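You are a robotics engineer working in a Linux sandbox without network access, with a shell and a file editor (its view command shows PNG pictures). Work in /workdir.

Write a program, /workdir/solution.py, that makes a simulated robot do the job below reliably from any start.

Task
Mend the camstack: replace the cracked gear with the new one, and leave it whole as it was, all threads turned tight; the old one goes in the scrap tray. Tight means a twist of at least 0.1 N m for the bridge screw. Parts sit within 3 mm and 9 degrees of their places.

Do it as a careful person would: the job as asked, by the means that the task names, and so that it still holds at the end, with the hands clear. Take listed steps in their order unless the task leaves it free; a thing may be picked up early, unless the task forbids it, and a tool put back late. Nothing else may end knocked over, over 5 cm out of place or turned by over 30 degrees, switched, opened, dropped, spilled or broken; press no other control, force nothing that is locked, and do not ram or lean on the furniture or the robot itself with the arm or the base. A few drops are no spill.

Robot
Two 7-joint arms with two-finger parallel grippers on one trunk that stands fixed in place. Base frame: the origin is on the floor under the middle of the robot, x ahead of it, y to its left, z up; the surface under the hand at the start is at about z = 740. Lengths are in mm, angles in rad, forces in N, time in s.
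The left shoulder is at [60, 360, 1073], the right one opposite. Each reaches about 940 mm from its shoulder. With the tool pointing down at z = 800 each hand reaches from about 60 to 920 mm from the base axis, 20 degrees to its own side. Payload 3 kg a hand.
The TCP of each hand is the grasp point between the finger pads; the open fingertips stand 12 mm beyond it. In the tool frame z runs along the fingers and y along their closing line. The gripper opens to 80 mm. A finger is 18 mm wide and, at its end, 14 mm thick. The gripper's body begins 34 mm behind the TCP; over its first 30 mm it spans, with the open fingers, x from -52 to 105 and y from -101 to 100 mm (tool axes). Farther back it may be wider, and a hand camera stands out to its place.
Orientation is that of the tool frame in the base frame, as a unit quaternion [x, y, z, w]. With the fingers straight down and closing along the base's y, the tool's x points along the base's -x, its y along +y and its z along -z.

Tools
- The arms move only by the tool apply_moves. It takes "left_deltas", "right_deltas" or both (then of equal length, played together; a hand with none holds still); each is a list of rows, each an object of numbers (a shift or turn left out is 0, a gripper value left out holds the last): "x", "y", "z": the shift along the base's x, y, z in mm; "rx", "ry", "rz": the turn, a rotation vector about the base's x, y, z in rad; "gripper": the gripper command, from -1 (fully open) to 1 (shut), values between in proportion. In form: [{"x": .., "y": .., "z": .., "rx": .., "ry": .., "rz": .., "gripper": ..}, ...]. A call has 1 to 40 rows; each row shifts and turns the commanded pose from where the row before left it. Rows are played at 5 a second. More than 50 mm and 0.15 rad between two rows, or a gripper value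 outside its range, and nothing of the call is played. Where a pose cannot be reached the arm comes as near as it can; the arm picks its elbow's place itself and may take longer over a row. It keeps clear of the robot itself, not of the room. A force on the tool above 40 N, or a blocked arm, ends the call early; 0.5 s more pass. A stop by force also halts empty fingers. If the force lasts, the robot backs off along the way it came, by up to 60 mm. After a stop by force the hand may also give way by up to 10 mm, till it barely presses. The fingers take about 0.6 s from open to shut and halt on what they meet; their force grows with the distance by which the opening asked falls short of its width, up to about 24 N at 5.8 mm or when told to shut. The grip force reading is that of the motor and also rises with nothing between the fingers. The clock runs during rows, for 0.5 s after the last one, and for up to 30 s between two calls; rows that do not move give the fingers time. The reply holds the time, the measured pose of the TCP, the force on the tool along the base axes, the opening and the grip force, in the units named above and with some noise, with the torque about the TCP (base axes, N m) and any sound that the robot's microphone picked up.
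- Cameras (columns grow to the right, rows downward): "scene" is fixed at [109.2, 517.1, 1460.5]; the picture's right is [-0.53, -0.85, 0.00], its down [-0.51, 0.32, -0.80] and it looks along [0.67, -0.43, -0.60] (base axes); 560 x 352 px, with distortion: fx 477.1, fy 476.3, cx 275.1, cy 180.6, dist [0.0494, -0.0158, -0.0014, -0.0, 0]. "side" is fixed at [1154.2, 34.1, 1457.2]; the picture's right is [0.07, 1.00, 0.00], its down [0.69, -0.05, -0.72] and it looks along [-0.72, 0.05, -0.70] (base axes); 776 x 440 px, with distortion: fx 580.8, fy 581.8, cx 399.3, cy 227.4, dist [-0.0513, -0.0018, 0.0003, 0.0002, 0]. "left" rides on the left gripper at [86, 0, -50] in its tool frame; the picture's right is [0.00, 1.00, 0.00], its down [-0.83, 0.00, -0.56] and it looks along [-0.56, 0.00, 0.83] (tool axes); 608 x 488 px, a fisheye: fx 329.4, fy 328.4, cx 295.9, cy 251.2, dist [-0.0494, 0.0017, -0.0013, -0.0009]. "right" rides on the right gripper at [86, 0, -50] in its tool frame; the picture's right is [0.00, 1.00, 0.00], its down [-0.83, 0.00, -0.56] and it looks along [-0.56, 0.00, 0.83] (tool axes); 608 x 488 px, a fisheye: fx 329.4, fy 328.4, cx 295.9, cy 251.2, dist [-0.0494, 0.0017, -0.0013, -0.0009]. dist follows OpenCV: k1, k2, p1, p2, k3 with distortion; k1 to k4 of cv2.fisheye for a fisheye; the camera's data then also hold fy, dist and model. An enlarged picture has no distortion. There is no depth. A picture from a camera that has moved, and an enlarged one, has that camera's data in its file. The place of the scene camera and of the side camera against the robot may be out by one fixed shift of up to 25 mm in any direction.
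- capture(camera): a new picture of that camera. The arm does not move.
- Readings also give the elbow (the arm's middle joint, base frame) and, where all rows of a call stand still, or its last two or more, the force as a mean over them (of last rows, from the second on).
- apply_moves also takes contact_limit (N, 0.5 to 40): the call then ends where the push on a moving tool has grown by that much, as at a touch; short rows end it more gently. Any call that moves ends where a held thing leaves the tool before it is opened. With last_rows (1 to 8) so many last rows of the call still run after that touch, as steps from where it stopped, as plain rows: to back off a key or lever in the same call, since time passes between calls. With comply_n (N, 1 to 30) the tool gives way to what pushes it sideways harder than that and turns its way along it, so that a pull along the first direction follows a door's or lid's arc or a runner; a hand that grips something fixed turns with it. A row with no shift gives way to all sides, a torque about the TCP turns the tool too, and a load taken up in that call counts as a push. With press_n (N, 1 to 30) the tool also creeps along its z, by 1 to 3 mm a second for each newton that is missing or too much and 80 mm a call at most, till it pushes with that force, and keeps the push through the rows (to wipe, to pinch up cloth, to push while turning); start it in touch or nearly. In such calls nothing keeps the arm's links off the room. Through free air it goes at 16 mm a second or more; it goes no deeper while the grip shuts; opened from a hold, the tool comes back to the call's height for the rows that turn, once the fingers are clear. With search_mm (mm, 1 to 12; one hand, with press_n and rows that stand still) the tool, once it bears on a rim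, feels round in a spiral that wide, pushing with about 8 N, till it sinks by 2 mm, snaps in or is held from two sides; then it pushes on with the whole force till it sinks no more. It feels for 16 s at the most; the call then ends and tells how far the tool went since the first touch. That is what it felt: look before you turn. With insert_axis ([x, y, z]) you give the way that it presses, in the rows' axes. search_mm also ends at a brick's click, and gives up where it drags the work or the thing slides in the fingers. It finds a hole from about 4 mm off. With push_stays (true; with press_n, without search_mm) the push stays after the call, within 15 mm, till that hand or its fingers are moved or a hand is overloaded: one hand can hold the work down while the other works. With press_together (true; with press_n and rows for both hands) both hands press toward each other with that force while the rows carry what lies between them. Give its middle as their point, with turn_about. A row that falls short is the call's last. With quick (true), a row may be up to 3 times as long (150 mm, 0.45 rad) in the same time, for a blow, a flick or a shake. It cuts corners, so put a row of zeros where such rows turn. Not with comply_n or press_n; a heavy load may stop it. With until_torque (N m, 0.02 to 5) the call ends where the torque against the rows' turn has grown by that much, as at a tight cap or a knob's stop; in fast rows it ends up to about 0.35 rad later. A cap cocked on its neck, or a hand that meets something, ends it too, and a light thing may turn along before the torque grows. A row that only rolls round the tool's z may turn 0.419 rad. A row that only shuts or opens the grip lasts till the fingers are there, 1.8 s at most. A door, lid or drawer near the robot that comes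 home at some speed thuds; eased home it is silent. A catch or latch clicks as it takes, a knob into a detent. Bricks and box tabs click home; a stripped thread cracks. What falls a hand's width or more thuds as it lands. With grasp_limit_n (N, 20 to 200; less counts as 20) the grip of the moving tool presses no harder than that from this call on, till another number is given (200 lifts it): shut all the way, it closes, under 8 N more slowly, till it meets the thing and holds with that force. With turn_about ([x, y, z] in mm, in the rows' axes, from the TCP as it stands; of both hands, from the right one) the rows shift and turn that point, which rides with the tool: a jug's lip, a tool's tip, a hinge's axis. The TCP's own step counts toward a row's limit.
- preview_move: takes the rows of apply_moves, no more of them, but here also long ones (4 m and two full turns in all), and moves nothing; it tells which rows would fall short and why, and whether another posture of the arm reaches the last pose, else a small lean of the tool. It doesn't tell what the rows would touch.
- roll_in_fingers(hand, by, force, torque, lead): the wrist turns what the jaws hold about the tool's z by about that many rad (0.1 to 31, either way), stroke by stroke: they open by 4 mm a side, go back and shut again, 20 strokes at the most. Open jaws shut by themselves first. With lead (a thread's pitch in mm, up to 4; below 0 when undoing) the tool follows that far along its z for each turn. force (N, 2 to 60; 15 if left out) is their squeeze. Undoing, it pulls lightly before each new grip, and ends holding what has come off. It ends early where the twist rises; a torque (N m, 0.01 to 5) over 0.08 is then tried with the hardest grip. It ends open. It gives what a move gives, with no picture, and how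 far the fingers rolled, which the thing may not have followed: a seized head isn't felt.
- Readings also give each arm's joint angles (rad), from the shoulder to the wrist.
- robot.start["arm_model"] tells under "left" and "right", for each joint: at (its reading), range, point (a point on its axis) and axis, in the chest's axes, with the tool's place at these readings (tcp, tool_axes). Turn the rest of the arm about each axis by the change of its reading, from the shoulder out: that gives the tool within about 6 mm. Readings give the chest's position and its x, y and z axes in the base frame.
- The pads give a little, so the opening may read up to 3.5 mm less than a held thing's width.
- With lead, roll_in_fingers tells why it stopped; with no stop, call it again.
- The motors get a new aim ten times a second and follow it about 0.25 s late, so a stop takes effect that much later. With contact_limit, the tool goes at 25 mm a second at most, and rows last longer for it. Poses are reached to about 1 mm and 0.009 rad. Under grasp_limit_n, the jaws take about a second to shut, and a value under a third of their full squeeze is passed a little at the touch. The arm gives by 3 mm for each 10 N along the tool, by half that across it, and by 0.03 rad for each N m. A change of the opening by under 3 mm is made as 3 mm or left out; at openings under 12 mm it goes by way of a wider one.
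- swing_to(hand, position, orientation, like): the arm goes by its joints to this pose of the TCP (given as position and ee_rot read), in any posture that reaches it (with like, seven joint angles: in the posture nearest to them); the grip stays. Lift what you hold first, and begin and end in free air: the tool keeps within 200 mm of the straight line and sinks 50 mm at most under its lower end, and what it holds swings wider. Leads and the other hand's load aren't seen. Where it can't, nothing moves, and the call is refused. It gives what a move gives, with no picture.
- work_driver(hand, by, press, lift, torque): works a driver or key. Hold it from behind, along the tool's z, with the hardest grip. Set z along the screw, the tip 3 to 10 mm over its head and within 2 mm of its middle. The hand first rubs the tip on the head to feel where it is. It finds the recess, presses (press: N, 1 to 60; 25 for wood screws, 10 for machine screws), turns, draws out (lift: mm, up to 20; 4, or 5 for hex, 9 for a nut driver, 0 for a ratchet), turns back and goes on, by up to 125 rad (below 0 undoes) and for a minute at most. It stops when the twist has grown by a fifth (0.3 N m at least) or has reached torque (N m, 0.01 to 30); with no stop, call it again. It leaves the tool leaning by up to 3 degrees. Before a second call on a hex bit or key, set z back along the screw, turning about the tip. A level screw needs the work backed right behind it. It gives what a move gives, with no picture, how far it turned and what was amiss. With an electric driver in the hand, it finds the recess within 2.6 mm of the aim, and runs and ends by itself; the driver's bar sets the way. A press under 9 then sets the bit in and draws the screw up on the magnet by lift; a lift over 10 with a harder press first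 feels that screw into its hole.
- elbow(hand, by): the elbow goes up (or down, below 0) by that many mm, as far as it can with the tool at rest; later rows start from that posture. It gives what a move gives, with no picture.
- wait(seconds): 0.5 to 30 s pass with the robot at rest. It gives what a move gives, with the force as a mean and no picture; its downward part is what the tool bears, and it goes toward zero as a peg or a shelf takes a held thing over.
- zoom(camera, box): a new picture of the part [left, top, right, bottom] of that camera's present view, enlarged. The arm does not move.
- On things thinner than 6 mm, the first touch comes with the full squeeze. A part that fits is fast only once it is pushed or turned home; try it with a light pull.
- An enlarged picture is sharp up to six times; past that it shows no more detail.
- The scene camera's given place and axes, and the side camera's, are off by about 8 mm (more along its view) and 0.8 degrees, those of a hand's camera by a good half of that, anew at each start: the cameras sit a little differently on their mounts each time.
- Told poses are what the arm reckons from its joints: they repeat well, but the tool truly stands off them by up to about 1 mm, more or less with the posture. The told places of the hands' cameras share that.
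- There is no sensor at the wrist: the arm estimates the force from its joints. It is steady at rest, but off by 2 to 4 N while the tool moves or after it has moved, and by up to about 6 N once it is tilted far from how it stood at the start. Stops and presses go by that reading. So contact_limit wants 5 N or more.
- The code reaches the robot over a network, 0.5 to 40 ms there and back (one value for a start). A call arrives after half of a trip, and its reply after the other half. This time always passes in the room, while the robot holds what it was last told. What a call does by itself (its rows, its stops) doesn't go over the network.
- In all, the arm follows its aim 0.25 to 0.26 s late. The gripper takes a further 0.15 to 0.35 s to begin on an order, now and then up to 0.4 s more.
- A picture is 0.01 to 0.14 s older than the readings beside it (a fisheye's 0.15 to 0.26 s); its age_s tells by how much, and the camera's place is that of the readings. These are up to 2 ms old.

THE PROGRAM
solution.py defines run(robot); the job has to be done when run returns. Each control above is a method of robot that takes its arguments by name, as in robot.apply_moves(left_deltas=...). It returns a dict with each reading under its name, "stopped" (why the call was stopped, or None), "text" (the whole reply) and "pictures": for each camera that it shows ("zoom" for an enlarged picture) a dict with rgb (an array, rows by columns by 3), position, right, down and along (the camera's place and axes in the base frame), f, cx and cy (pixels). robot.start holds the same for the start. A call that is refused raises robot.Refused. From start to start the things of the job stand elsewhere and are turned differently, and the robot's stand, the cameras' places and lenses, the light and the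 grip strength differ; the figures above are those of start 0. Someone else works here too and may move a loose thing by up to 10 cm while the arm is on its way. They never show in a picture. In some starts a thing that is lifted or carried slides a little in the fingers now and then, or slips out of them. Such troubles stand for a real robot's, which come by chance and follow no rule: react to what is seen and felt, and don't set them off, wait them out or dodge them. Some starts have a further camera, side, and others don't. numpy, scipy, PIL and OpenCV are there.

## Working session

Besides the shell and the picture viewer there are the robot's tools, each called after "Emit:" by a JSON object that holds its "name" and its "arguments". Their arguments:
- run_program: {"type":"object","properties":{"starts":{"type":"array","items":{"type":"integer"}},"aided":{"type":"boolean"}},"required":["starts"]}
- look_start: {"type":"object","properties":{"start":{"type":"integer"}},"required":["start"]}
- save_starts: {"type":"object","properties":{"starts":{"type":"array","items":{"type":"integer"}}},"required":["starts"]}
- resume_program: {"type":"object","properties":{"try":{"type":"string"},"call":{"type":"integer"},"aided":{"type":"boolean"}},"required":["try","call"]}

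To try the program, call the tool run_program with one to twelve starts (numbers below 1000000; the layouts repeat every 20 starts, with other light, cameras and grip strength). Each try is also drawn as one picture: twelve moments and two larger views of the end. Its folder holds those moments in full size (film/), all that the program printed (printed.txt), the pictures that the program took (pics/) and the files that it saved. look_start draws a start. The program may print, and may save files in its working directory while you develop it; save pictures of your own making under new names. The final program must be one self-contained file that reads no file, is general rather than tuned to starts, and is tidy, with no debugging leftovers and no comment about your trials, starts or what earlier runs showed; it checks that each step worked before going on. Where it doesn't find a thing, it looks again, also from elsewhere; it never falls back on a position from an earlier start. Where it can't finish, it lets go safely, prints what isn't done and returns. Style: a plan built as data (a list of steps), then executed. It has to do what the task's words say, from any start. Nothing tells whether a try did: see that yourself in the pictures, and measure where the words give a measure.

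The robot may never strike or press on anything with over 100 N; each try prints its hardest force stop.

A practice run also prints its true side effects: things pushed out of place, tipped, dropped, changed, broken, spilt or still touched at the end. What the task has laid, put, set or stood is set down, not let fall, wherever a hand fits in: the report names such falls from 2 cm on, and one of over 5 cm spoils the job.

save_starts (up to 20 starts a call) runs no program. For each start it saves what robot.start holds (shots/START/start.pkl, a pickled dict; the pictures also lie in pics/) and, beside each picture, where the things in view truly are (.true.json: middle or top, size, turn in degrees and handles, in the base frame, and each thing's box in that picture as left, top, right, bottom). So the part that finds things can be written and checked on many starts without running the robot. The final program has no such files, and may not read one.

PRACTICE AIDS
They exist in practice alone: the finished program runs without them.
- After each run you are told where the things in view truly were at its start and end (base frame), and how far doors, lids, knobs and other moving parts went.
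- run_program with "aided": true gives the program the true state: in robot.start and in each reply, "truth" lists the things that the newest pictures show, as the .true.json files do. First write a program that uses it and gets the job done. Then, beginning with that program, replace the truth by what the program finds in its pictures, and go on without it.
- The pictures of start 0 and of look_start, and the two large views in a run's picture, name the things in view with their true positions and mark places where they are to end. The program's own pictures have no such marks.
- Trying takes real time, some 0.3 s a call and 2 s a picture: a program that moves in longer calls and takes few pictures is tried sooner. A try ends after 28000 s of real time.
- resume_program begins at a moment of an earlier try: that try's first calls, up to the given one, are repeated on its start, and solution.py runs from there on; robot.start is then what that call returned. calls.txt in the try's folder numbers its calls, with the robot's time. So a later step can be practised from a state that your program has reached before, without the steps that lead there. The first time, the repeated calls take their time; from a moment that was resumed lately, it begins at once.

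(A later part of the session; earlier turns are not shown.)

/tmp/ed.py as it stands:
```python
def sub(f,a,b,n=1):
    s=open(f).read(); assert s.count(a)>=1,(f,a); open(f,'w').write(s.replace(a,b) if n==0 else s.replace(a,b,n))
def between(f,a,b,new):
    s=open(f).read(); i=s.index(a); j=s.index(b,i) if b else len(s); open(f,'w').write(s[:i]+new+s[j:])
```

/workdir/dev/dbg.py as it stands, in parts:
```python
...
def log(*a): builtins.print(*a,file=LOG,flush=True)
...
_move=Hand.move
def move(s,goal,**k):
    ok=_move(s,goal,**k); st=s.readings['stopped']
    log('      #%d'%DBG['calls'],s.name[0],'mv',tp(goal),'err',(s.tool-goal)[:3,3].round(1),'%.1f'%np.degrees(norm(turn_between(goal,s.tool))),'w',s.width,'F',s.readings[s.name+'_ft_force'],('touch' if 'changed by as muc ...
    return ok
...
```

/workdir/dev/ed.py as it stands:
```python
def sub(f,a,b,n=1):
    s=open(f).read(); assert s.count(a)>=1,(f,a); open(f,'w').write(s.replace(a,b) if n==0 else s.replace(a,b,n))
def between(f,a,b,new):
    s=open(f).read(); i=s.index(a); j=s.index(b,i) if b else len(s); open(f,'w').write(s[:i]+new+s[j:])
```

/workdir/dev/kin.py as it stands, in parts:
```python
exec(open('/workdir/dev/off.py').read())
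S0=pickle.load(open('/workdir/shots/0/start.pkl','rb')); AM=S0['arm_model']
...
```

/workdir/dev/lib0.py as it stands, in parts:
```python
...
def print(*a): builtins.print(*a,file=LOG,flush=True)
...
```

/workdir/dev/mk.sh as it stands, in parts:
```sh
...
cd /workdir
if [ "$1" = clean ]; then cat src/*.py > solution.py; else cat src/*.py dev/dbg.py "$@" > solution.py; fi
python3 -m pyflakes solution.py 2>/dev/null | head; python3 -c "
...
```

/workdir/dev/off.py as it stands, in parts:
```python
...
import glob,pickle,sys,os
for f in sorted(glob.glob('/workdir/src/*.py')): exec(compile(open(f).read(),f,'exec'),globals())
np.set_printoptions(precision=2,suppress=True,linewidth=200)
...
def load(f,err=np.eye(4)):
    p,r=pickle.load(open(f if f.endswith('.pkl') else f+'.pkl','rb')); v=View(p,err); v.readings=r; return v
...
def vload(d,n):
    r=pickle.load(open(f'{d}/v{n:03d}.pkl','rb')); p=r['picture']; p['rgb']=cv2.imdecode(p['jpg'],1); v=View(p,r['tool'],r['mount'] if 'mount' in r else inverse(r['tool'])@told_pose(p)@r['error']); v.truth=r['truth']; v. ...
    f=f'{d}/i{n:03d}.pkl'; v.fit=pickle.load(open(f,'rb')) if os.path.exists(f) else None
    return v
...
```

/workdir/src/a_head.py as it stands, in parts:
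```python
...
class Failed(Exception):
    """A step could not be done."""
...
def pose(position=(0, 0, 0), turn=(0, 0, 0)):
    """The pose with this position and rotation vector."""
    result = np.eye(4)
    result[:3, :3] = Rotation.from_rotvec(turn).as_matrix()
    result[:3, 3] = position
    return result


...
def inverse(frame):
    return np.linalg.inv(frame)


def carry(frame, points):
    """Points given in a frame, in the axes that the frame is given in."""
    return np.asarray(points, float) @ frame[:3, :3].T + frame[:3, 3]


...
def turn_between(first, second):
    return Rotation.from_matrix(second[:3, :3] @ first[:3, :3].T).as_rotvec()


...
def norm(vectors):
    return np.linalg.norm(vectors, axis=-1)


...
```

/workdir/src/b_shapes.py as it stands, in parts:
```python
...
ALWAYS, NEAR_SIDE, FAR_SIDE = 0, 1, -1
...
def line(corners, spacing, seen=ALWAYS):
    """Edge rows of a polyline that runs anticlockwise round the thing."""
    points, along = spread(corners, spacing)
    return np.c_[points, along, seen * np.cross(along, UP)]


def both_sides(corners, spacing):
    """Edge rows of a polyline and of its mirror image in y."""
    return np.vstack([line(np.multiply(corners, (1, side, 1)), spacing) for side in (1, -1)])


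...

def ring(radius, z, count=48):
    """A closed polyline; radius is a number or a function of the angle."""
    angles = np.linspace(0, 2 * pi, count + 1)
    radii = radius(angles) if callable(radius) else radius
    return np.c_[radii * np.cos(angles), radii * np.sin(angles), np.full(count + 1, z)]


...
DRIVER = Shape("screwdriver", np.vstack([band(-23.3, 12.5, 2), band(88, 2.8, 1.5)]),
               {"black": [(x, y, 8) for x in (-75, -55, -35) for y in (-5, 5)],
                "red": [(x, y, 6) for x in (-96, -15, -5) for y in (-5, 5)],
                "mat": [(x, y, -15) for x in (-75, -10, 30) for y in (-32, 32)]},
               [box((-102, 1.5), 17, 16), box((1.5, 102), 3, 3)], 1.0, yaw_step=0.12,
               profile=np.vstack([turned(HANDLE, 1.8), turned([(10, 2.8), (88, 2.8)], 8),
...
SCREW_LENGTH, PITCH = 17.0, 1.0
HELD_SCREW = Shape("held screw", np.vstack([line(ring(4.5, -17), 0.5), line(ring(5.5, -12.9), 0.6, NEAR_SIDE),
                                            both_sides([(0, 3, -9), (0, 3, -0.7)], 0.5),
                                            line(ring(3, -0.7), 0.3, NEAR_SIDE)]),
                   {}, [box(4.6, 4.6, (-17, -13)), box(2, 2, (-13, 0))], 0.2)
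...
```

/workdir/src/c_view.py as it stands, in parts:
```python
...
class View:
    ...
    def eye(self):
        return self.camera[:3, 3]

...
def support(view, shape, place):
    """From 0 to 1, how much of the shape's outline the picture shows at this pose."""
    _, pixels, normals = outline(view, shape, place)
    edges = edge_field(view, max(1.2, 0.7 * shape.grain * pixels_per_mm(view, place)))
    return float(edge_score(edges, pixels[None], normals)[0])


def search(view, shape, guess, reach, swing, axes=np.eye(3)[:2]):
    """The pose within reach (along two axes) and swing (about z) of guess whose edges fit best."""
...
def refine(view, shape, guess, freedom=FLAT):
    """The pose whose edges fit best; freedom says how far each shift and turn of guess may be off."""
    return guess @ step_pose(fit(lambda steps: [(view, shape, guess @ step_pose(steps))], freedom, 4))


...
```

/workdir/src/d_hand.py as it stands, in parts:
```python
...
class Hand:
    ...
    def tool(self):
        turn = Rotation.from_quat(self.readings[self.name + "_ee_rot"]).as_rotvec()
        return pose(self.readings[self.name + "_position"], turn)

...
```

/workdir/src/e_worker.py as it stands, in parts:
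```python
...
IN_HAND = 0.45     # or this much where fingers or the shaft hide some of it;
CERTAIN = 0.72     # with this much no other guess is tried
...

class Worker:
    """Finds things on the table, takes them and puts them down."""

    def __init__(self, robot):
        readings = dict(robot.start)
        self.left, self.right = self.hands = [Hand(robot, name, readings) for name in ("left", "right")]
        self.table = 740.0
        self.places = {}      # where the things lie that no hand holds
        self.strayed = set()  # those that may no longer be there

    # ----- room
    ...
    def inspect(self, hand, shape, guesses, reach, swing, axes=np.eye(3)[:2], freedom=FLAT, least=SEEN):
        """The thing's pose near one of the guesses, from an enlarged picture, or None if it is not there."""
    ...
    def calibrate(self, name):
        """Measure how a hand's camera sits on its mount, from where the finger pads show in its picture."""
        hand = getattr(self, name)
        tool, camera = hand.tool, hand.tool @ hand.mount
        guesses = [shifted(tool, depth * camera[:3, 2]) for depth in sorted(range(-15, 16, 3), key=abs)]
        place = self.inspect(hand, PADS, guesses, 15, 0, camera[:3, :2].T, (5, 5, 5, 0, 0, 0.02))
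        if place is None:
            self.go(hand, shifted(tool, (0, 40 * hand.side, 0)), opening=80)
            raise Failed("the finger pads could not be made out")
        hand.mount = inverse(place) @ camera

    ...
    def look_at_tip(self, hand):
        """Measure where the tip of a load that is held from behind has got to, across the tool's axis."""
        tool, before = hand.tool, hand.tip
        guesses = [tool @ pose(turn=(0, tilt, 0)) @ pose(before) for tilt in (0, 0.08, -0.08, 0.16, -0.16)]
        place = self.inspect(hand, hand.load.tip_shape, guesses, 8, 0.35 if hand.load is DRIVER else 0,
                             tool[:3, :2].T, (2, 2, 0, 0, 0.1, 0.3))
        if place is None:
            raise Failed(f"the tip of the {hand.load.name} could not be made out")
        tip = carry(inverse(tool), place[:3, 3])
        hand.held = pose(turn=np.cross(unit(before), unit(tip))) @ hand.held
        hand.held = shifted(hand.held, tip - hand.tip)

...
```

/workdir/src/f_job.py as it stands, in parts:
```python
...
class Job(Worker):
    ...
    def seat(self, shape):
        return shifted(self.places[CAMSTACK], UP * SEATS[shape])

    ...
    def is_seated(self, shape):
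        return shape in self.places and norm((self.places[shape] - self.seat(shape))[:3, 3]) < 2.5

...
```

View /workdir/v/a.png

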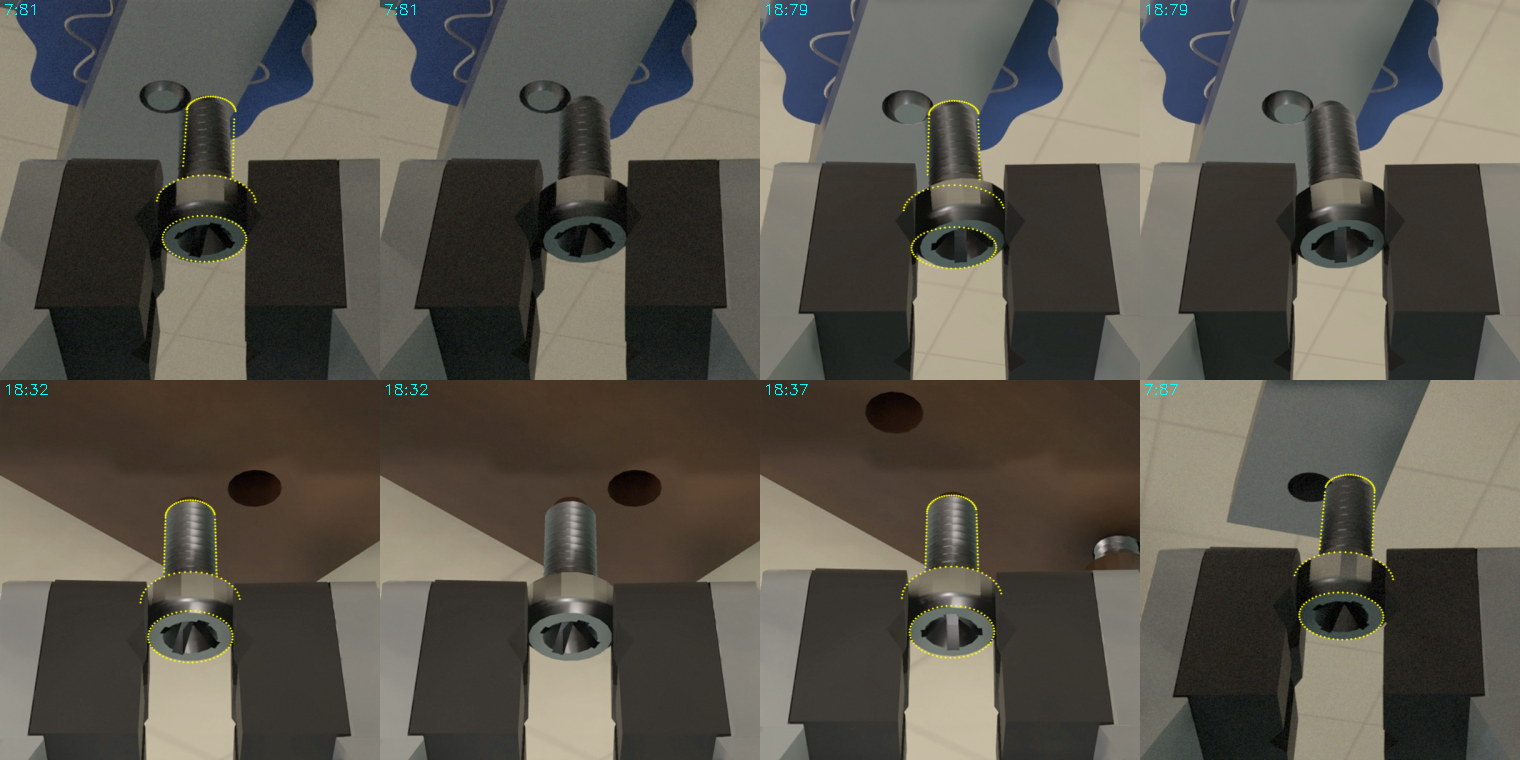

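```bash
cd /workdir; cat > /tmp/t.py <<'E'
exec(open('/workdir/dev/off.py').read())
def arc(r,z,h):
    a=np.linspace(-h,h,17); return np.c_[r*np.cos(a),r*np.sin(a),np.full(17,z)]
HS2=replace(HELD_SCREW,edges=np.vstack([line(ring(4.5,-17),0.5),line(arc(5.5,-12.9,0.9),0.6),both_sides([(0,3,-9),(0,3,-0.7)],0.5),line(ring(3,-0.7),0.3,NEAR_SIDE)]))
out=[]
for d in sorted(glob.glob('/workdir/runs/028_start*')):
    for f in sorted(glob.glob(d+'/i*.pkl')):
        i=pickle.load(open(f,'rb'))
        if i['shape']!='held screw': continue
        v=vload(d,int(f[-7:-4])); tool=v.tool; before=carry(inverse(tool),i['guess'][:3,3])
        res=[]
        for sh in (HELD_SCREW,HS2):
            best=(0,None,0)
            for k,t in enumerate([(0,0,0),(0,.08,0),(0,-.08,0),(.08,0,0),(-.08,0,0),(0,.16,0),(0,-.16,0)]):
                g=tool@pose(turn=t)@pose(before)
                p=refine(v,sh,search(v,sh,g,8,0,tool[:3,:2].T),(2,2,0,.1,.1,0)); q=support(v,sh,p)
                if q>best[0]+0.02: best=(q,p,k)
                if q>CERTAIN: break
            res.append(best)
        old=support(v,HELD_SCREW,i['place']); P=inverse(tool)@res[1][1]
        out.append((old,res[0][0],res[1][0],norm((res[1][1]-i['place'])[:3,3])))
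        if old<0.64 or out[-1][3]>0.4 or res[1][0]<0.68: print(d[-7:],f[-7:-4],np.round(out[-1],2),res[1][2],P[:3,3],np.degrees(turn_between(np.eye(4),P)))
out=np.array(out); print(len(out),out.mean(0),out.min(0))
E
time python3 /tmp/t.py
```

```text
_start0 040 [0.7  0.68 0.69 0.61] 0 [-0.85  0.16 23.5 ] [ 0.05 -2.56 -0.  ]
_start0 041 [0.66 0.66 0.66 0.06] 0 [-1.37  0.14 24.  ] [ 0.1  -2.07  0.  ]
_start0 082 [0.76 0.75 0.79 0.4 ] 0 [ 0.32  0.72 23.6 ] [-2.22 -0.3   0.  ]
_start1 028 [0.64 0.65 0.65 0.09] 0 [-0.04  0.2  23.5 ] [ 0.03 -2.82  0.  ]
start17 044 [0.73 0.78 0.72 0.91] 0 [-1.52  0.11 25.2 ] [ 0.24 -1.86  0.  ]
start18 079 [0.52 0.73 0.81 0.63] 3 [-1.08 -1.17 23.58] [5.09 0.55 0.02]
start18 080 [0.54 0.73 0.78 0.68] 3 [-1.02 -1.16 23.55] [5.05 0.57 0.02]
start18 081 [0.52 0.73 0.77 0.69] 3 [-1.01 -1.15 23.55] [5.02 0.61 0.02]
start18 082 [0.49 0.74 0.78 0.71] 3 [-1.01 -1.15 23.55] [5.04 0.6  0.02]
start18 083 [0.52 0.74 0.78 0.72] 3 [-1.01 -1.15 23.55] [5.02 0.6  0.02]
start18 084 [0.53 0.76 0.81 0.55] 3 [-1.03 -1.16 23.58] [5.04 0.71 0.03]
start19 031 [0.77 0.73 0.74 0.72] 0 [-0.43  0.23 23.5 ] [-0.34 -2.54 -0.  ]
start19 032 [0.73 0.74 0.76 0.82] 0 [-0.56 -0.03 23.8 ] [ 0.76 -0.6   0.  ]
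start19 036 [0.69 0.66 0.67 0.24] 1 [ 0.02  0.1  23.54] [ 0.26 -1.08 -0.01]
_start3 033 [0.63 0.63 0.64 0.07] 1 [ 2.25  0.19 23.49] [-0.29  1.93  0.01]
_start3 085 [0.76 0.73 0.75 0.43] 0 [-1.87 -0.01 23.7 ] [0.59 0.35 0.  ]
_start6 031 [0.69 0.68 0.68 0.47] 0 [-0.59  0.34 23.5 ] [-0.53 -1.66  0.  ]
_start7 035 [0.63 0.64 0.68 0.04] 2 [-0.54  0.21 23.44] [ 0.26 -3.44  0.01]
_start7 041 [0.72 0.72 0.75 0.95] 0 [-1.26  0.13 24.4 ] [-0.1  -1.64  0.  ]
_start7 081 [0.6  0.77 0.81 0.77] 0 [-0.65 -0.8  23.3 ] [ 3.54  0.6  -0.  ]
_start7 082 [0.58 0.75 0.79 0.88] 0 [-0.68 -0.79 23.3 ] [3.52 0.48 0.  ]
_start7 083 [0.63 0.78 0.81 0.81] 0 [-0.68 -0.81 23.3 ] [3.58 0.48 0.  ]
_start7 084 [0.62 0.77 0.81 0.61] 0 [-0.51 -0.84 23.2 ] [ 3.71  0.46 -0.  ]
_start8 032 [0.7  0.75 0.78 0.56] 1 [-0.56  0.2  24.36] [ 0.13 -0.31 -0.01]
_start8 036 [0.68 0.67 0.71 0.57] 2 [-0.86  0.27 23.44] [-0.36 -3.51 -0.01]
_start8 037 [0.75 0.69 0.72 0.69] 0 [-2.01  0.24 24.6 ] [-0.17 -2.18 -0.  ]
_start9 028 [0.63 0.64 0.67 0.08] 0 [ 0.81  0.25 23.5 ] [-0.29 -3.76 -0.  ]
_start9 033 [0.64 0.66 0.67 0.64] 0 [ 0.39  0.18 23.5 ] [-0.01 -2.66 -0.  ]
100 [0.71 0.74 0.76 0.25] [0.49 0.63 0.64 0.  ]
real	1m16.487s
user	1m10.350s
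sys	0m6.912s
```

```bash
cd /workdir; python3 - <<'E'
exec(open('dev/ed.py').read())
sub('src/b_shapes.py' if False else 'src/b_shapes.py','',"") if False else None
import glob
for f in glob.glob('src/*.py'):
    s=open(f).read()
    if 'def ring(' in s: R=f
    if 'HELD_SCREW = ' in s: H=f
sub(R,'''def ring(radius, z, count=48):
    """A closed polyline; radius is a number or a function of the angle."""
    angles = np.linspace(0, 2 * pi, count + 1)
''','''def ring(radius, z, count=48, half=pi):
    """A polyline round the z axis, from -half to half; radius is a number or a function of the angle."""
    angles = np.linspace(-half, half, count + 1)
''')
sub(H,'''line(ring(4.5, -17), 0.5), line(ring(5.5, -12.9), 0.6, NEAR_SIDE),''','''line(ring(4.5, -17), 0.5), line(ring(5.5, -12.9, half=0.9), 0.6),''')
between('src/e_worker.py','        tool, before = hand.tool, hand.tip','        if place is None:\n            raise Failed(f"the tip','''        tool, before = hand.tool, hand.tip
        guesses = [tool @ pose(turn=tilt) @ pose(before) for tilt in TILTS]
        swing = 0.35 if hand.load is DRIVER else 0
        place = self.inspect(hand, hand.load.tip_shape, guesses, 8, swing, tool[:3, :2].T, (2, 2, 0, 0.1, 0.1, swing),
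                             IN_HAND)
''')
sub('src/e_worker.py','''

class Worker:''','''TILTS = [(0, 0, 0), (0, 0.08, 0), (0, -0.08, 0), (0.08, 0, 0), (-0.08, 0, 0), (0, 0.16, 0), (0, -0.16, 0)]


class Worker:''')
E
grep -n "ring(" src/*.py | grep -v "def ring" | cut -c1-170; sed -n 10,16p src/e_worker.py; grep -h "inspect bit" runs/028_start*/log.txt | awk '{print $5}' | sort | uniq -c | tr '\n' ' '; grep -h "calibration\|finger pads" runs/028_start*/log.txt | cut -c1-200; grep -h "search_mm" runs/028_start*/log.txt | cut -c1-300; grep -n "STOP" runs/028_start17/log.txt | cut -c1-250
```

```text
src/b_shapes.py:104:    rows = line(ring(radius, x), spacing, NEAR_SIDE)
src/b_shapes.py:133:    rim = line(ring(radius, height, 720), 0.9)
src/b_shapes.py:136:        edges.append(line(ring(radius, HUB_HEIGHT, 720), 0.9, NEAR_SIDE))
src/b_shapes.py:137:    patches = {colour: np.vstack([ring(19, height, 10)[1:], ring(10.5, height, 4)[1:]]), "mat": ring(42, 0, 12)[1:]}
src/b_shapes.py:158:                      line(ring(4, z + BRIDGE_HEIGHT), 1)])
src/b_shapes.py:186:                              both_sides([(0, 2.9, -30), (0, 2.9, -16)], 2), line(ring(2.9, -16), 0.35, NEAR_SIDE)]),
src/b_shapes.py:199:HELD_SCREW = Shape("held screw", np.vstack([line(ring(4.5, -17), 0.5), line(ring(5.5, -12.9, half=0.9), 0.6),
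src/b_shapes.py:201:                                            line(ring(3, -0.7), 0.3, NEAR_SIDE)]),
src/b_shapes.py:203:SCREWS = [Shape(name, np.vstack([line(ring(4.5, 17), 0.4), line(ring(5.5, 12.9), 0.6, NEAR_SIDE)]),
src/b_shapes.py:215:                                        *[line(ring(3.5, BLOCK_HEIGHT) + (x, 0, 0), 1.5) for x in (-BLOCK_HOLE, BLOCK_HOLE)]]),
src/d_hand.py:13:    ring(58, -130), ring(58, -170), ring(58, -210), ring(58, -260))])
src/d_hand.py:56:    def bearing(self, position):
src/d_hand.py:62:        return self.bearing(position) - self.side * pi / 4
src/d_hand.py:77:            tool = tool_pose((0, 0, 0), self.easy_yaw(point) + turn, lean * heading(self.bearing(point)))
src/f_job.py:190:        nearer = self.right.bearing(home[:3, 3]) + pi
CERTAIN = 0.72     # with this much no other guess is tried
SLIDES = [pose((0, 0, out), (0, tilt, 0)) for out in (0, 3, 6) for tilt in (0, 0.08, -0.08, 0.2, -0.2)]
TILTS = [(0, 0, 0), (0, 0.08, 0), (0, -0.08, 0), (0.08, 0, 0), (-0.08, 0, 0), (0, 0.16, 0), (0, -0.16, 0)]


class Worker:
    """Finds things on the table, takes them and puts them down."""
      2 0.73       3 0.76       8 0.77       9 0.78      13 0.79       9 0.80      12 0.81       2 0.82       2 0.83       2 0.85       1 0.86       2 0.87     v002 l inspect finger pads 0.77 OK (537.7 224.5 1099.7 y179.9) moved [-2.3 -2.6 -3. ] [ 0.   0.  -0.1] 
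    v004 r inspect finger pads 0.74 OK g4/5(0.60) (541.7 -232.1 1058.5 y180.0) moved [ 6.1  2.1 -4.8] [-0.  -0.  -0.2] 
    calibration (679.9 99.7 739.8 y0.1) [ 0.29  0.11 -0.08] [ 0.07 -0.11  0.06] [0.87, 0.86, 0.86] [0.81, 0.79, 0.8] T[680.0, 100.0, 827.0] y-90 t0
    v002 l inspect finger pads 0.76 OK g4/5(0.67) (525.9 221.2 1071.8 y179.7) moved [ 3.8 -1.  -4.3] [ 0.   0.  -0.3] 
    v004 r inspect finger pads 0.77 OK g2/3(0.70) (576.6 -284.1 1109.1 y-179.6) moved [6.3 2.  0.3] [-0.   0.   0.4] 
    calibration (730.2 -0.1 740.2 y0.1) [ 0.94 -1.07  0.48] [-0.67 -0.44  0.11] [0.87, 0.81, 0.86] [0.82, 0.83, 0.83] T[730.0, 0.0, 827.0] y-90 t0
    v002 l inspect finger pads 0.75 OK g1/2(0.54) (478.3 324.5 1126.2 y-179.8) moved [-0.2  5.6  3. ] [-0.   0.   0.2] 
    v004 r inspect finger pads 0.76 OK (627.5 -236.3 1088.3 y-179.6) moved [ 1.9 -1.4 -1.7] [-0.  -0.   0.4] 
    calibration (729.7 99.6 740.0 y-0.0) [ 0.91  0.52 -0.38] [ 0.32 -0.45  0.08] [0.88, 0.86, 0.87] [0.83, 0.81, 0.8] T[730.0, 100.0, 827.0] y-90 t0
    v002 l inspect finger pads 0.76 OK g3/4(0.55) (579.2 285.9 1041.3 y179.6) moved [-3.8  2.1  4.1] [ 0.   0.  -0.4] 
    v004 r inspect finger pads 0.75 OK g2/3(0.66) (657.8 -233.6 1058.6 y-179.5) moved [ 4.9 -1.8 -1.9] [0.  0.  0.4] 
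    calibration (680.0 99.8 739.9 y0.2) [-0.29 -0.59  0.18] [-0.41  0.13 -0.08] [0.86, 0.88, 0.88] [0.84, 0.84, 0.83] T[680.0, 100.0, 827.0] y-90 t0
    v002 l inspect finger pads 0.82 OK (621.0 206.5 1051.4 y179.6) moved [ 0.  -0.6  2.4] [-0.  -0.  -0.5] 
    v004 r inspect finger pads 0.78 OK (571.1 -310.4 1102.1 y-179.7) moved [1.4 1.6 2.2] [-0.   0.   0.3] 
    calibration (679.9 1.1 739.5 y0.5) [-0.85 -0.95  0.43] [-0.63  0.39 -0.18] [0.88, 0.77, 0.86] [0.82, 0.75, 0.83] T[680.0, 0.0, 827.0] y-90 t0
    v002 l inspect finger pads 0.74 OK g1/2(0.53) (589.1 363.2 1099.7 y-179.9) moved [-3.3 -1.   3.1] [-0.   0.   0.1] 
    v004 r inspect finger pads 0.80 OK (549.9 -121.4 1019.5 y179.8) moved [3.6 3.1 0.8] [ 0.   0.  -0.2] 
    calibration (679.9 100.3 740.0 y0.3) [-1.17  0.12 -0.59] [ 0.18  0.56 -0.21] [0.88, 0.88, 0.85] [0.8, 0.76, 0.82] T[680.0, 100.0, 827.0] y-90 t0
    v002 l inspect finger pads 0.77 OK g4/5(0.37) (556.0 284.5 1074.2 y179.2) moved [ 6.5  1.3 -4.1] [ 0.   0.  -0.8] 
    v004 r inspect finger pads 0.75 OK g3/4(0.50) (539.3 -268.1 1085.0 y-179.8) moved [-7.1  3.3  3. ] [-0.   0.   0.2] 
    calibration (729.9 50.1 740.3 y0.0) [ 1.34 -0.55  0.12] [-0.13 -0.4   0.51] [0.87, 0.83, 0.87] [0.83, 0.82, 0.8] T[730.0, 50.0, 827.0] y-90 t0
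    v002 l inspect finger pads 0.83 OK g3/4(0.57) (551.1 198.9 1058.6 y-179.4) moved [ 0.6 -0.5  7.3] [-0.   0.   0.6] 
    v004 r inspect finger pads 0.73 OK g2/3(0.64) (513.2 -261.0 1079.1 y-179.8) moved [ 3.4  0.9 -2.4] [-0.   0.   0.2] 
    calibration (680.1 49.6 740.1 y0.3) [-1.32 -0.39 -0.26] [-0.15  0.6  -0.28] [0.84, 0.88, 0.88] [0.81, 0.8, 0.85] T[680.0, 50.0, 827.0] y-90 t0
    v002 l inspect finger pads 0.79 OK g2/3(0.64) (638.4 283.4 1077.0 y-179.5) moved [ 5.1 -2.9 -0. ] [-0.   0.   0.5] 
    v004 r inspect finger pads 0.72 OK g1/11(0.54) (556.0 -235.7 1121.7 y-179.6) moved [-3.3 -0.8  3.8] [-0.   0.   0.5] 
    calibration (680.0 -0.7 739.8 y0.1) [-1.86 -0.58  0.25] [-0.37  0.82 -0.3 ] [0.85, 0.85, 0.86] [0.84, 0.83, 0.83] T[680.0, 0.0, 827.0] y-90 t0
    v002 l inspect finger pads 0.80 OK g2/3(0.67) (555.2 184.2 1094.7 y-179.7) moved [ 6.8 -9.5 -0.5] [-0.   0.   0.3] 
    v004 r inspect finger pads 0.82 OK g1/2(0.60) (563.4 -190.0 1083.1 y-179.6) moved [-1.8 -4.4  3.3] [-0.   0.   0.4] 
    calibration (679.5 49.2 739.8 y-0.0) [-1.84 -1.7   0.26] [-0.9   0.85 -0.32] [0.83, 0.85, 0.85] [0.83, 0.83, 0.8] T[680.0, 50.0, 827.0] y-90 t0
    v002 l inspect finger pads 0.78 OK g4/5(0.61) (496.0 239.3 1114.3 y-180.0) moved [ 3.5  2.  -7.2] [-0.  -0.  -0.1] 
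    v004 r inspect finger pads 0.77 OK g1/2(0.55) (657.5 -194.5 1115.2 y179.5) moved [-2.9  1.6  2.3] [ 0.   0.  -0.6] 
    calibration (780.0 99.9 739.7 y0.2) [ 0.05 -0.86 -0.13] [-0.42  0.01  0.02] [0.88, 0.86, 0.88] [0.79, 0.8, 0.8] T[780.0, 100.0, 827.0] y-90 t0
    v002 l inspect finger pads 0.74 OK (568.6 291.1 1097.8 y179.5) moved [-0.3  2.4 -2.6] [-0.   0.  -0.1] 
    v004 r inspect finger pads 0.75 OK (589.8 -320.5 1042.4 y-179.8) moved [-0.1 -0.4  1.9] [-0.   0.   0.2] 
    calibration (729.7 51.3 740.4 y-0.6) [ 0.44 -0.37 -0.6 ] [-0.13 -0.27 -0.03] [0.88, 0.85, 0.87] [0.78, 0.82, 0.82] T[730.0, 50.0, 827.0] y-90 t0
  #312 apply_moves {'press_n': 8, 'search_mm': 3} t 779.3 (679.7 100.3 802.9 y-90.5 l0.7) w 49.0 | stopped in row 10 (left hand): it sank and bears again, or is held from two sides; the commanded pose is now the measured one | ['the left tool went since the first touch: [-0.8, 0.4, 0.1]']
  #278 apply_moves {'press_n': 8, 'search_mm': 3} t 728.9 (679.4 99.9 797.7 y-119.7 l0.5) w 50.8 | stopped in row 10 (left hand): the force on the tool passed its limit at 40 N (the readings are from after the stop); the commanded pose is now the measured one | ['stops so far: 1, the hardest at 40 N
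  #275 apply_moves {'press_n': 8, 'search_mm': 3} t 736.0 (679.8 0.7 797.4 y-60.0 l0.7) w 49.7 | stopped in row 10 (left hand): it sank and bears again, or is held from two sides; the commanded pose is now the measured one | ['the left tool went since the first touch: [-0.6, 0.5, 0.0]']
  #337 apply_moves {'press_n': 8, 'search_mm': 3} t 808.6 (679.3 99.5 825.4 y-89.8 l0.5) w 48.1 | stopped in row 10 (left hand): it sank and bears again, or is held from two sides; the commanded pose is now the measured one | ['the left tool went since the first touch: [-0.8, 0.2, 0.1]']
  #261 apply_moves {'press_n': 8, 'search_mm': 3} t 717.9 (729.5 50.3 798.2 y-90.6 l0.6) w 49.3 | stopped in row 10 (left hand): it sank and bears again, or is held from two sides; the commanded pose is now the measured one | ['the left tool went since the first touch: [-0.9, 0.1, 0.0]']
  #280 apply_moves {'press_n': 8, 'search_mm': 3} t 731.0 (679.4 49.3 797.6 y-104.5 l0.4) w 50.5 | stopped in row 10 (left hand): it sank and bears again, or is held from two sides; the commanded pose is now the measured one | ['the left tool went since the first touch: [-0.7, 0.1, 0.0]']
  #277 apply_moves {'press_n': 8, 'search_mm': 3} t 740.1 (679.7 -1.1 797.9 y-75.2 l0.9) w 50.8 | stopped in row 10 (left hand): it sank and bears again, or is held from two sides; the commanded pose is now the measured one | ['the left tool went since the first touch: [-0.8, 0.1, 0.0]']
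  #282 apply_moves {'press_n': 8, 'search_mm': 3} t 746.6 (679.4 50.0 797.8 y-75.5 l0.7) w 50.8 | stopped in row 10 (left hand): it sank and bears again, or is held from two sides; the commanded pose is now the measured one | ['the left tool went since the first touch: [-0.6, 0.6, 0.0]']
  #329 apply_moves {'press_n': 8, 'search_mm': 3} t 823.6 (679.5 49.9 814.0 y-89.8 l0.6) w 48.7 | stopped in row 10 (left hand): it sank and bears again, or is held from two sides; the commanded pose is now the measured one | ['the left tool went since the first touch: [-0.5, 0.7, 0.1]']
  #346 apply_moves {'press_n': 8, 'search_mm': 3} t 846.2 (679.5 49.5 824.4 y-89.5 l0.5) w 48.1 | stopped in row 10 (left hand): it sank and bears again, or is held from two sides; the commanded pose is now the measured one | ['the left tool went since the first touch: [-0.3, 0.1, -5.9]']
  #352 apply_moves {'press_n': 8, 'search_mm': 3} t 824.3 (779.3 98.8 836.9 y-90.0 l0.3) w 21.4 | stopped in row 10 (left hand): it sank and bears again, or is held from two sides; the commanded pose is now the measured one | ['the left tool went since the first touch: [-1.0, 0.4, 0.0]']
  #261 apply_moves {'press_n': 8, 'search_mm': 3} t 691.4 (729.3 52.0 798.3 y-45.9 l0.3) w 51.1 | stopped in row 10 (left hand): it sank and bears again, or is held from two sides; the commanded pose is now the measured one | ['the left tool went since the first touch: [-0.3, 0.1, -37.9]']
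```

```bash
cd /workdir; for s in 0 17 18 19 3 8 9; do echo "-- $s"; grep -B4 -A4 "search_mm" runs/028_start$s/log.txt | cut -c1-200 | grep -v "^--"| head -9; done
```

```text
-- 0
      #308 l mv (680.0 100.2 853.8 y-90.3 l0.3) err [-0.3  0.4  0.5] 0.1 w 49.0 F [-1.2, -1.1, -0.2] 
    v069 l inspect yellow cam 0.82 OK (679.8 100.4 840.4 y0.2) moved [0.2 0.3 0.1] [-0.1 -0.1 -0. ] T[680.0, 101.0, 846.0] y-90 t0 in tool [-0.2  0.  13.9]
      #310 l mv (679.9 99.9 853.7 y-90.3 l0.3) err [ 0.1  0.  -0.2] 0.4 w 49.0 F [0.6, -0.8, 0.4] 
      #311 l mv (680.0 99.9 801.7 y-90.6 l0.2) err [ 0.5 -0.1 28.9] 0.0 w 49.0 F [-0.4, -0.3, -1.1] touch
  #312 apply_moves {'press_n': 8, 'search_mm': 3} t 779.3 (679.7 100.3 802.9 y-90.5 l0.7) w 49.0 | stopped in row 10 (left hand): it sank and bears again, or is held from two sides; the commanded pose
      #313 l mv (679.7 100.3 801.7 y-90.5 l0.7) err [ 0.  -0.1  1.2] 0.2 w 49.0 F [-0.2, 0.6, 3.1] 
      #315 l mv (678.9 100.6 891.8 y-90.6 l0.6) err [-0.7 -0.3  0. ] 0.2 w 55.8 F [-1.3, -2.1, 0.3] 
    v070 l inspect yellow cam 0.89 OK (679.7 99.6 788.8 y-0.2) moved [-0.1 -0.2  0. ] [ 0.   0.  -0.3] T[680.0, 100.0, 795.0] y-90 t0
== step 19 put on the green cam t 783.0 call 316
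-- 17
      #274 l mv (680.2 100.6 859.0 y-119.8 l0.3) err [0.5 0.4 0.3] 0.3 w 50.8 F [1.6, 0.4, 0.9] 
    v072 l inspect new gear 0.67 OK g0/15(0.67) (681.1 101.3 840.6 y-90.0) moved [0.6 1.1 0.4] [-0.2 -0.2  0. ] T[681.0, 101.0, 847.0] y0 t0 in tool [ 0.4  0.2 18.7]
      #276 l mv (679.7 99.4 858.6 y-119.8 l0.6) err [-0.   0.1 -0.4] 0.2 w 50.8 F [2.2, 1.3, 1.2] 
      #277 l mv (679.7 99.5 798.4 y-119.7 l0.5) err [-0.2 -0.4 38.3] 0.0 w 50.8 F [1.9, 1.3, 3.3] touch
  #278 apply_moves {'press_n': 8, 'search_mm': 3} t 728.9 (679.4 99.9 797.7 y-119.7 l0.5) w 50.8 | stopped in row 10 (left hand): the force on the tool passed its limit at 40 N (the readings are from 
      #279 l mv (679.4 99.9 798.4 y-119.7 l0.5) err [ 0.   0.  -0.4] 0.2 w 50.8 F [0.7, 1.7, 2.8] 
      #281 l mv (680.2 99.5 888.0 y-119.7 l0.5) err [-0.1 -0.6  0.3] 0.0 w 57.6 F [-0.3, -0.1, 2.7] 
    v073 l inspect new gear 0.68 OK (679.6 99.2 763.9 y-91.0) moved [-0.3 -0.7  0. ] [ 0.   0.  -1.2] T[680.0, 100.0, 771.0] y-1 t0
== step 17 put on the red cam t 732.5 call 282
-- 18
      #271 l mv (679.8 1.4 859.8 y-59.4 l0.3) err [0.3 0.7 0.1] 0.2 w 49.9 F [-0.5, 1.4, -0.1] 
    v061 l inspect new gear 0.59 OK g0/15(0.59) (679.6 2.9 840.7 y0.3) moved [-0.6  1.1  1.1] [-0.2  0.1 -0.1] T[680.0, 1.0, 847.0] y-90 t0 in tool [ 1.   0.1 19.2]
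      #273 l mv (680.4 0.2 858.7 y-59.3 l0.1) err [-0.   0.3 -0. ] 0.3 w 49.9 F [-1.1, 0.5, 1.5] 
      #274 l mv (680.4 0.5 798.0 y-59.0 l0.1) err [ 0.2 -0.4 38.8] 0.0 w 49.9 F [-0.4, 0.8, -0.3] touch
  #275 apply_moves {'press_n': 8, 'search_mm': 3} t 736.0 (679.8 0.7 797.4 y-60.0 l0.7) w 49.7 | stopped in row 10 (left hand): it sank and bears again, or is held from two sides; the commanded pose i
      #276 l mv (679.8 0.7 798.0 y-60.0 l0.7) err [ 0.   0.1 -0.6] 0.0 w 49.7 F [-1.8, 0.0, 1.4] 
      #278 l mv (679.1 1.7 887.4 y-60.0 l0.7) err [0.4 0.  0.7] 0.0 w 56.8 F [0.3, 0.8, -0.4] 
    v062 l inspect new gear 0.60 OK (681.0 0.3 763.5 y0.1) moved [ 1.2 -0.8  0. ] [ 0.   0.  -0.4] T[680.0, 0.0, 771.0] y-90 t0
== step 17 put on the red cam t 739.4 call 279
-- 19
      #333 l mv (679.6 100.1 854.4 y-89.8 l0.4) err [-0.1 -0.4  0.8] 0.1 w 48.1 F [0.2, 0.1, 0.2] 
    v072 l inspect blue cam 0.83 OK (679.8 100.3 841.1 y0.2) moved [0.  0.3 0.3] [ 0.  -0.1  0. ] T[680.0, 100.0, 846.0] y-90 t0 in tool [ 0.5  0.3 14.1]
      #335 l mv (679.9 99.7 854.1 y-89.8 l0.2) err [ 0.6 -0.6 -0.5] 0.1 w 48.1 F [0.3, -1.1, -1.4] 
      #336 l mv (680.5 99.1 824.1 y-89.8 l0.4) err [-0.3  0.2  7.5] 0.0 w 48.1 F [0.1, -0.4, 0.7] touch
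  #337 apply_moves {'press_n': 8, 'search_mm': 3} t 808.6 (679.3 99.5 825.4 y-89.8 l0.5) w 48.1 | stopped in row 10 (left hand): it sank and bears again, or is held from two sides; the commanded pose 
      #338 l mv (679.3 99.5 824.1 y-89.8 l0.5) err [0.1 0.  1.3] 0.0 w 48.1 F [0.7, 0.1, 3.7] 
      #340 l mv (678.4 99.4 913.9 y-89.8 l0.5) err [-0.3 -0.4  0.3] 0.0 w 55.0 F [1.0, -1.1, 0.3] 
    v073 l inspect blue cam 0.93 OK (679.7 99.5 811.0 y0.2) moved [-0.1 -0.8  0. ] [ 0.  0. -0.] T[679.0, 100.0, 817.0] y-90 t0
== step 21 put on the bridge t 812.0 call 341
-- 3
      #276 l mv (680.2 49.1 859.5 y-104.7 l0.4) err [-0.1 -0.1 -0.1] 0.3 w 50.5 F [-1.0, 0.2, 1.3] 
    v062 l inspect new gear 0.66 OK g0/15(0.66) (680.7 50.7 840.9 y0.4) moved [0.7 1.2 0.9] [-0.  -0.1 -0. ] T[680.0, 50.0, 847.0] y90 t0 in tool [ 1.8  0.2 18.5]
      #278 l mv (679.6 47.9 858.6 y-104.7 l0.5) err [-0.1 -0.1  0.5] 0.3 w 50.5 F [0.0, 0.5, 0.2] 
      #279 l mv (679.5 47.8 798.6 y-104.6 l0.7) err [ 0.5  1.3 14.4] 0.1 w 50.5 F [-0.3, 0.5, 0.4] touch
  #280 apply_moves {'press_n': 8, 'search_mm': 3} t 731.0 (679.4 49.3 797.6 y-104.5 l0.4) w 50.5 | stopped in row 10 (left hand): it sank and bears again, or is held from two sides; the commanded pose
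      #281 l mv (679.4 49.3 798.6 y-104.5 l0.4) err [-0.1 -0.1 -0.1] 0.2 w 50.5 F [1.6, 1.1, -0.5] 
      #283 l mv (679.5 49.7 888.6 y-104.5 l0.4) err [ 0.1  0.7 -0.2] 0.0 w 57.5 F [-0.1, -1.2, 0.9] 
    v063 l inspect new gear 0.67 OK (680.3 49.7 764.1 y-0.8) moved [0.3 0.1 0. ] [ 0.   0.  -1.1] T[680.0, 50.0, 771.0] y89 t0
== step 17 put on the red cam t 734.5 call 284
-- 8
      #348 l mv (780.4 99.5 854.1 y-89.7 l0.4) err [-0.3  0.6  0.7] 0.3 w 21.4 F [-0.4, 1.0, -1.6] 
    v074 l inspect bridge 0.86 OK (780.2 101.2 840.8 y0.3) moved [0.5 0.7 0.4] [-0.5 -0.1  0. ] T[780.0, 101.0, 845.0] y-90 t0 in tool [ 1.1  0.2 14. ]
      #350 l mv (780.0 98.7 853.7 y-89.8 l0.7) err [ 0.8  0.1 -0. ] 0.2 w 21.4 F [-0.6, 0.2, -1.5] 
      #351 l mv (780.8 98.8 835.7 y-89.7 l0.6) err [-0.3 -0.5  8.6] 0.0 w 21.4 F [-0.8, 0.6, -0.3] touch
  #352 apply_moves {'press_n': 8, 'search_mm': 3} t 824.3 (779.3 98.8 836.9 y-90.0 l0.3) w 21.4 | stopped in row 10 (left hand): it sank and bears again, or is held from two sides; the commanded pose 
      #353 l mv (779.3 98.8 835.7 y-90.0 l0.3) err [ 0.  -0.1  1.2] 0.1 w 21.4 F [1.0, 0.7, 1.7] 
      #355 l mv (779.6 98.4 925.8 y-90.0 l0.2) err [-0.5 -0.3  0.1] 0.0 w 28.4 F [-0.1, 1.2, -1.5] 
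    v075 l inspect bridge 0.83 OK (779.6 98.2 822.7 y-0.0) moved [-0.4 -1.7  0. ] [ 0.   0.  -0.2] T[780.0, 100.0, 827.0] y-90 t0
== step 22 put in the left screw t 827.8 call 356
-- 9
      #257 l mv (729.5 51.9 859.6 y-45.9 l0.2) err [-0.8 -0.1  0. ] 0.3 w 51.1 F [-0.6, 0.1, -1.6] 
    v056 l inspect new gear 0.60 OK g0/15(0.60) (729.1 51.6 841.6 y-0.5) moved [0.  0.5 1.2] [-0.  0. -0.] T[730.0, 50.0, 847.0] y0 t0 in tool [-0.2  0.2 18. ]
      #259 l mv (729.6 51.5 858.4 y-45.9 l0.2) err [0.3 0.2 0.3] 0.3 w 51.1 F [0.0, 2.6, -1.9] 
      #260 l mv (729.9 51.7 798.9 y-45.8 l0.4) err [-0.1 -0.1 37.8] 0.0 w 51.1 F [-1.2, 0.3, -0.9] touch
  #261 apply_moves {'press_n': 8, 'search_mm': 3} t 691.4 (729.3 52.0 798.3 y-45.9 l0.3) w 51.1 | stopped in row 10 (left hand): it sank and bears again, or is held from two sides; the commanded pose 
      #262 l mv (729.3 52.0 798.9 y-45.9 l0.3) err [0.  0.2 0.1] 0.0 w 51.1 F [-1.2, 0.2, -1.1] 
      #264 l mv (729.7 52.5 889.1 y-45.9 l0.3) err [ 0.1 -0.2  0.2] 0.1 w 58.1 F [-1.6, -2.1, -1.7] 
    v057 l inspect new gear 0.52 OK (731.5 50.6 764.4 y-0.4) moved [ 1.8 -0.8  0. ] [0.  0.  0.2] T[730.0, 50.0, 771.0] y1 t0
== step 17 put on the red cam t 694.9 call 265
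```

```bash
cd /workdir; python3 - <<'E'
exec(open('dev/ed.py').read())
sub('src/f_job.py','self.seat(shape))[:3, 3]) < 2.5','self.seat(shape))[:3, 3]) < 4')
sub('dev/dbg.py','''    ok=_move(s,goal,**k); st=s.readings['stopped']
''','''    ok=_move(s,goal,**k); st=s.readings['stopped']; q=np.array(s.readings[s.name+'_joint angles']); R=np.array(s.robot.start['arm_model'][s.name]['range']) if 'arm_model' in s.robot.start else np.array([[-9,9]]*7); m=np.minimum(q-R[:,0],R[:,1]-q)
    if m.min()<0.25: log('        joint',m.argmin()+1,'margin %.2f'%m.min(),q)
''')
E
dev/mk.sh
```

```text
(no output)
```

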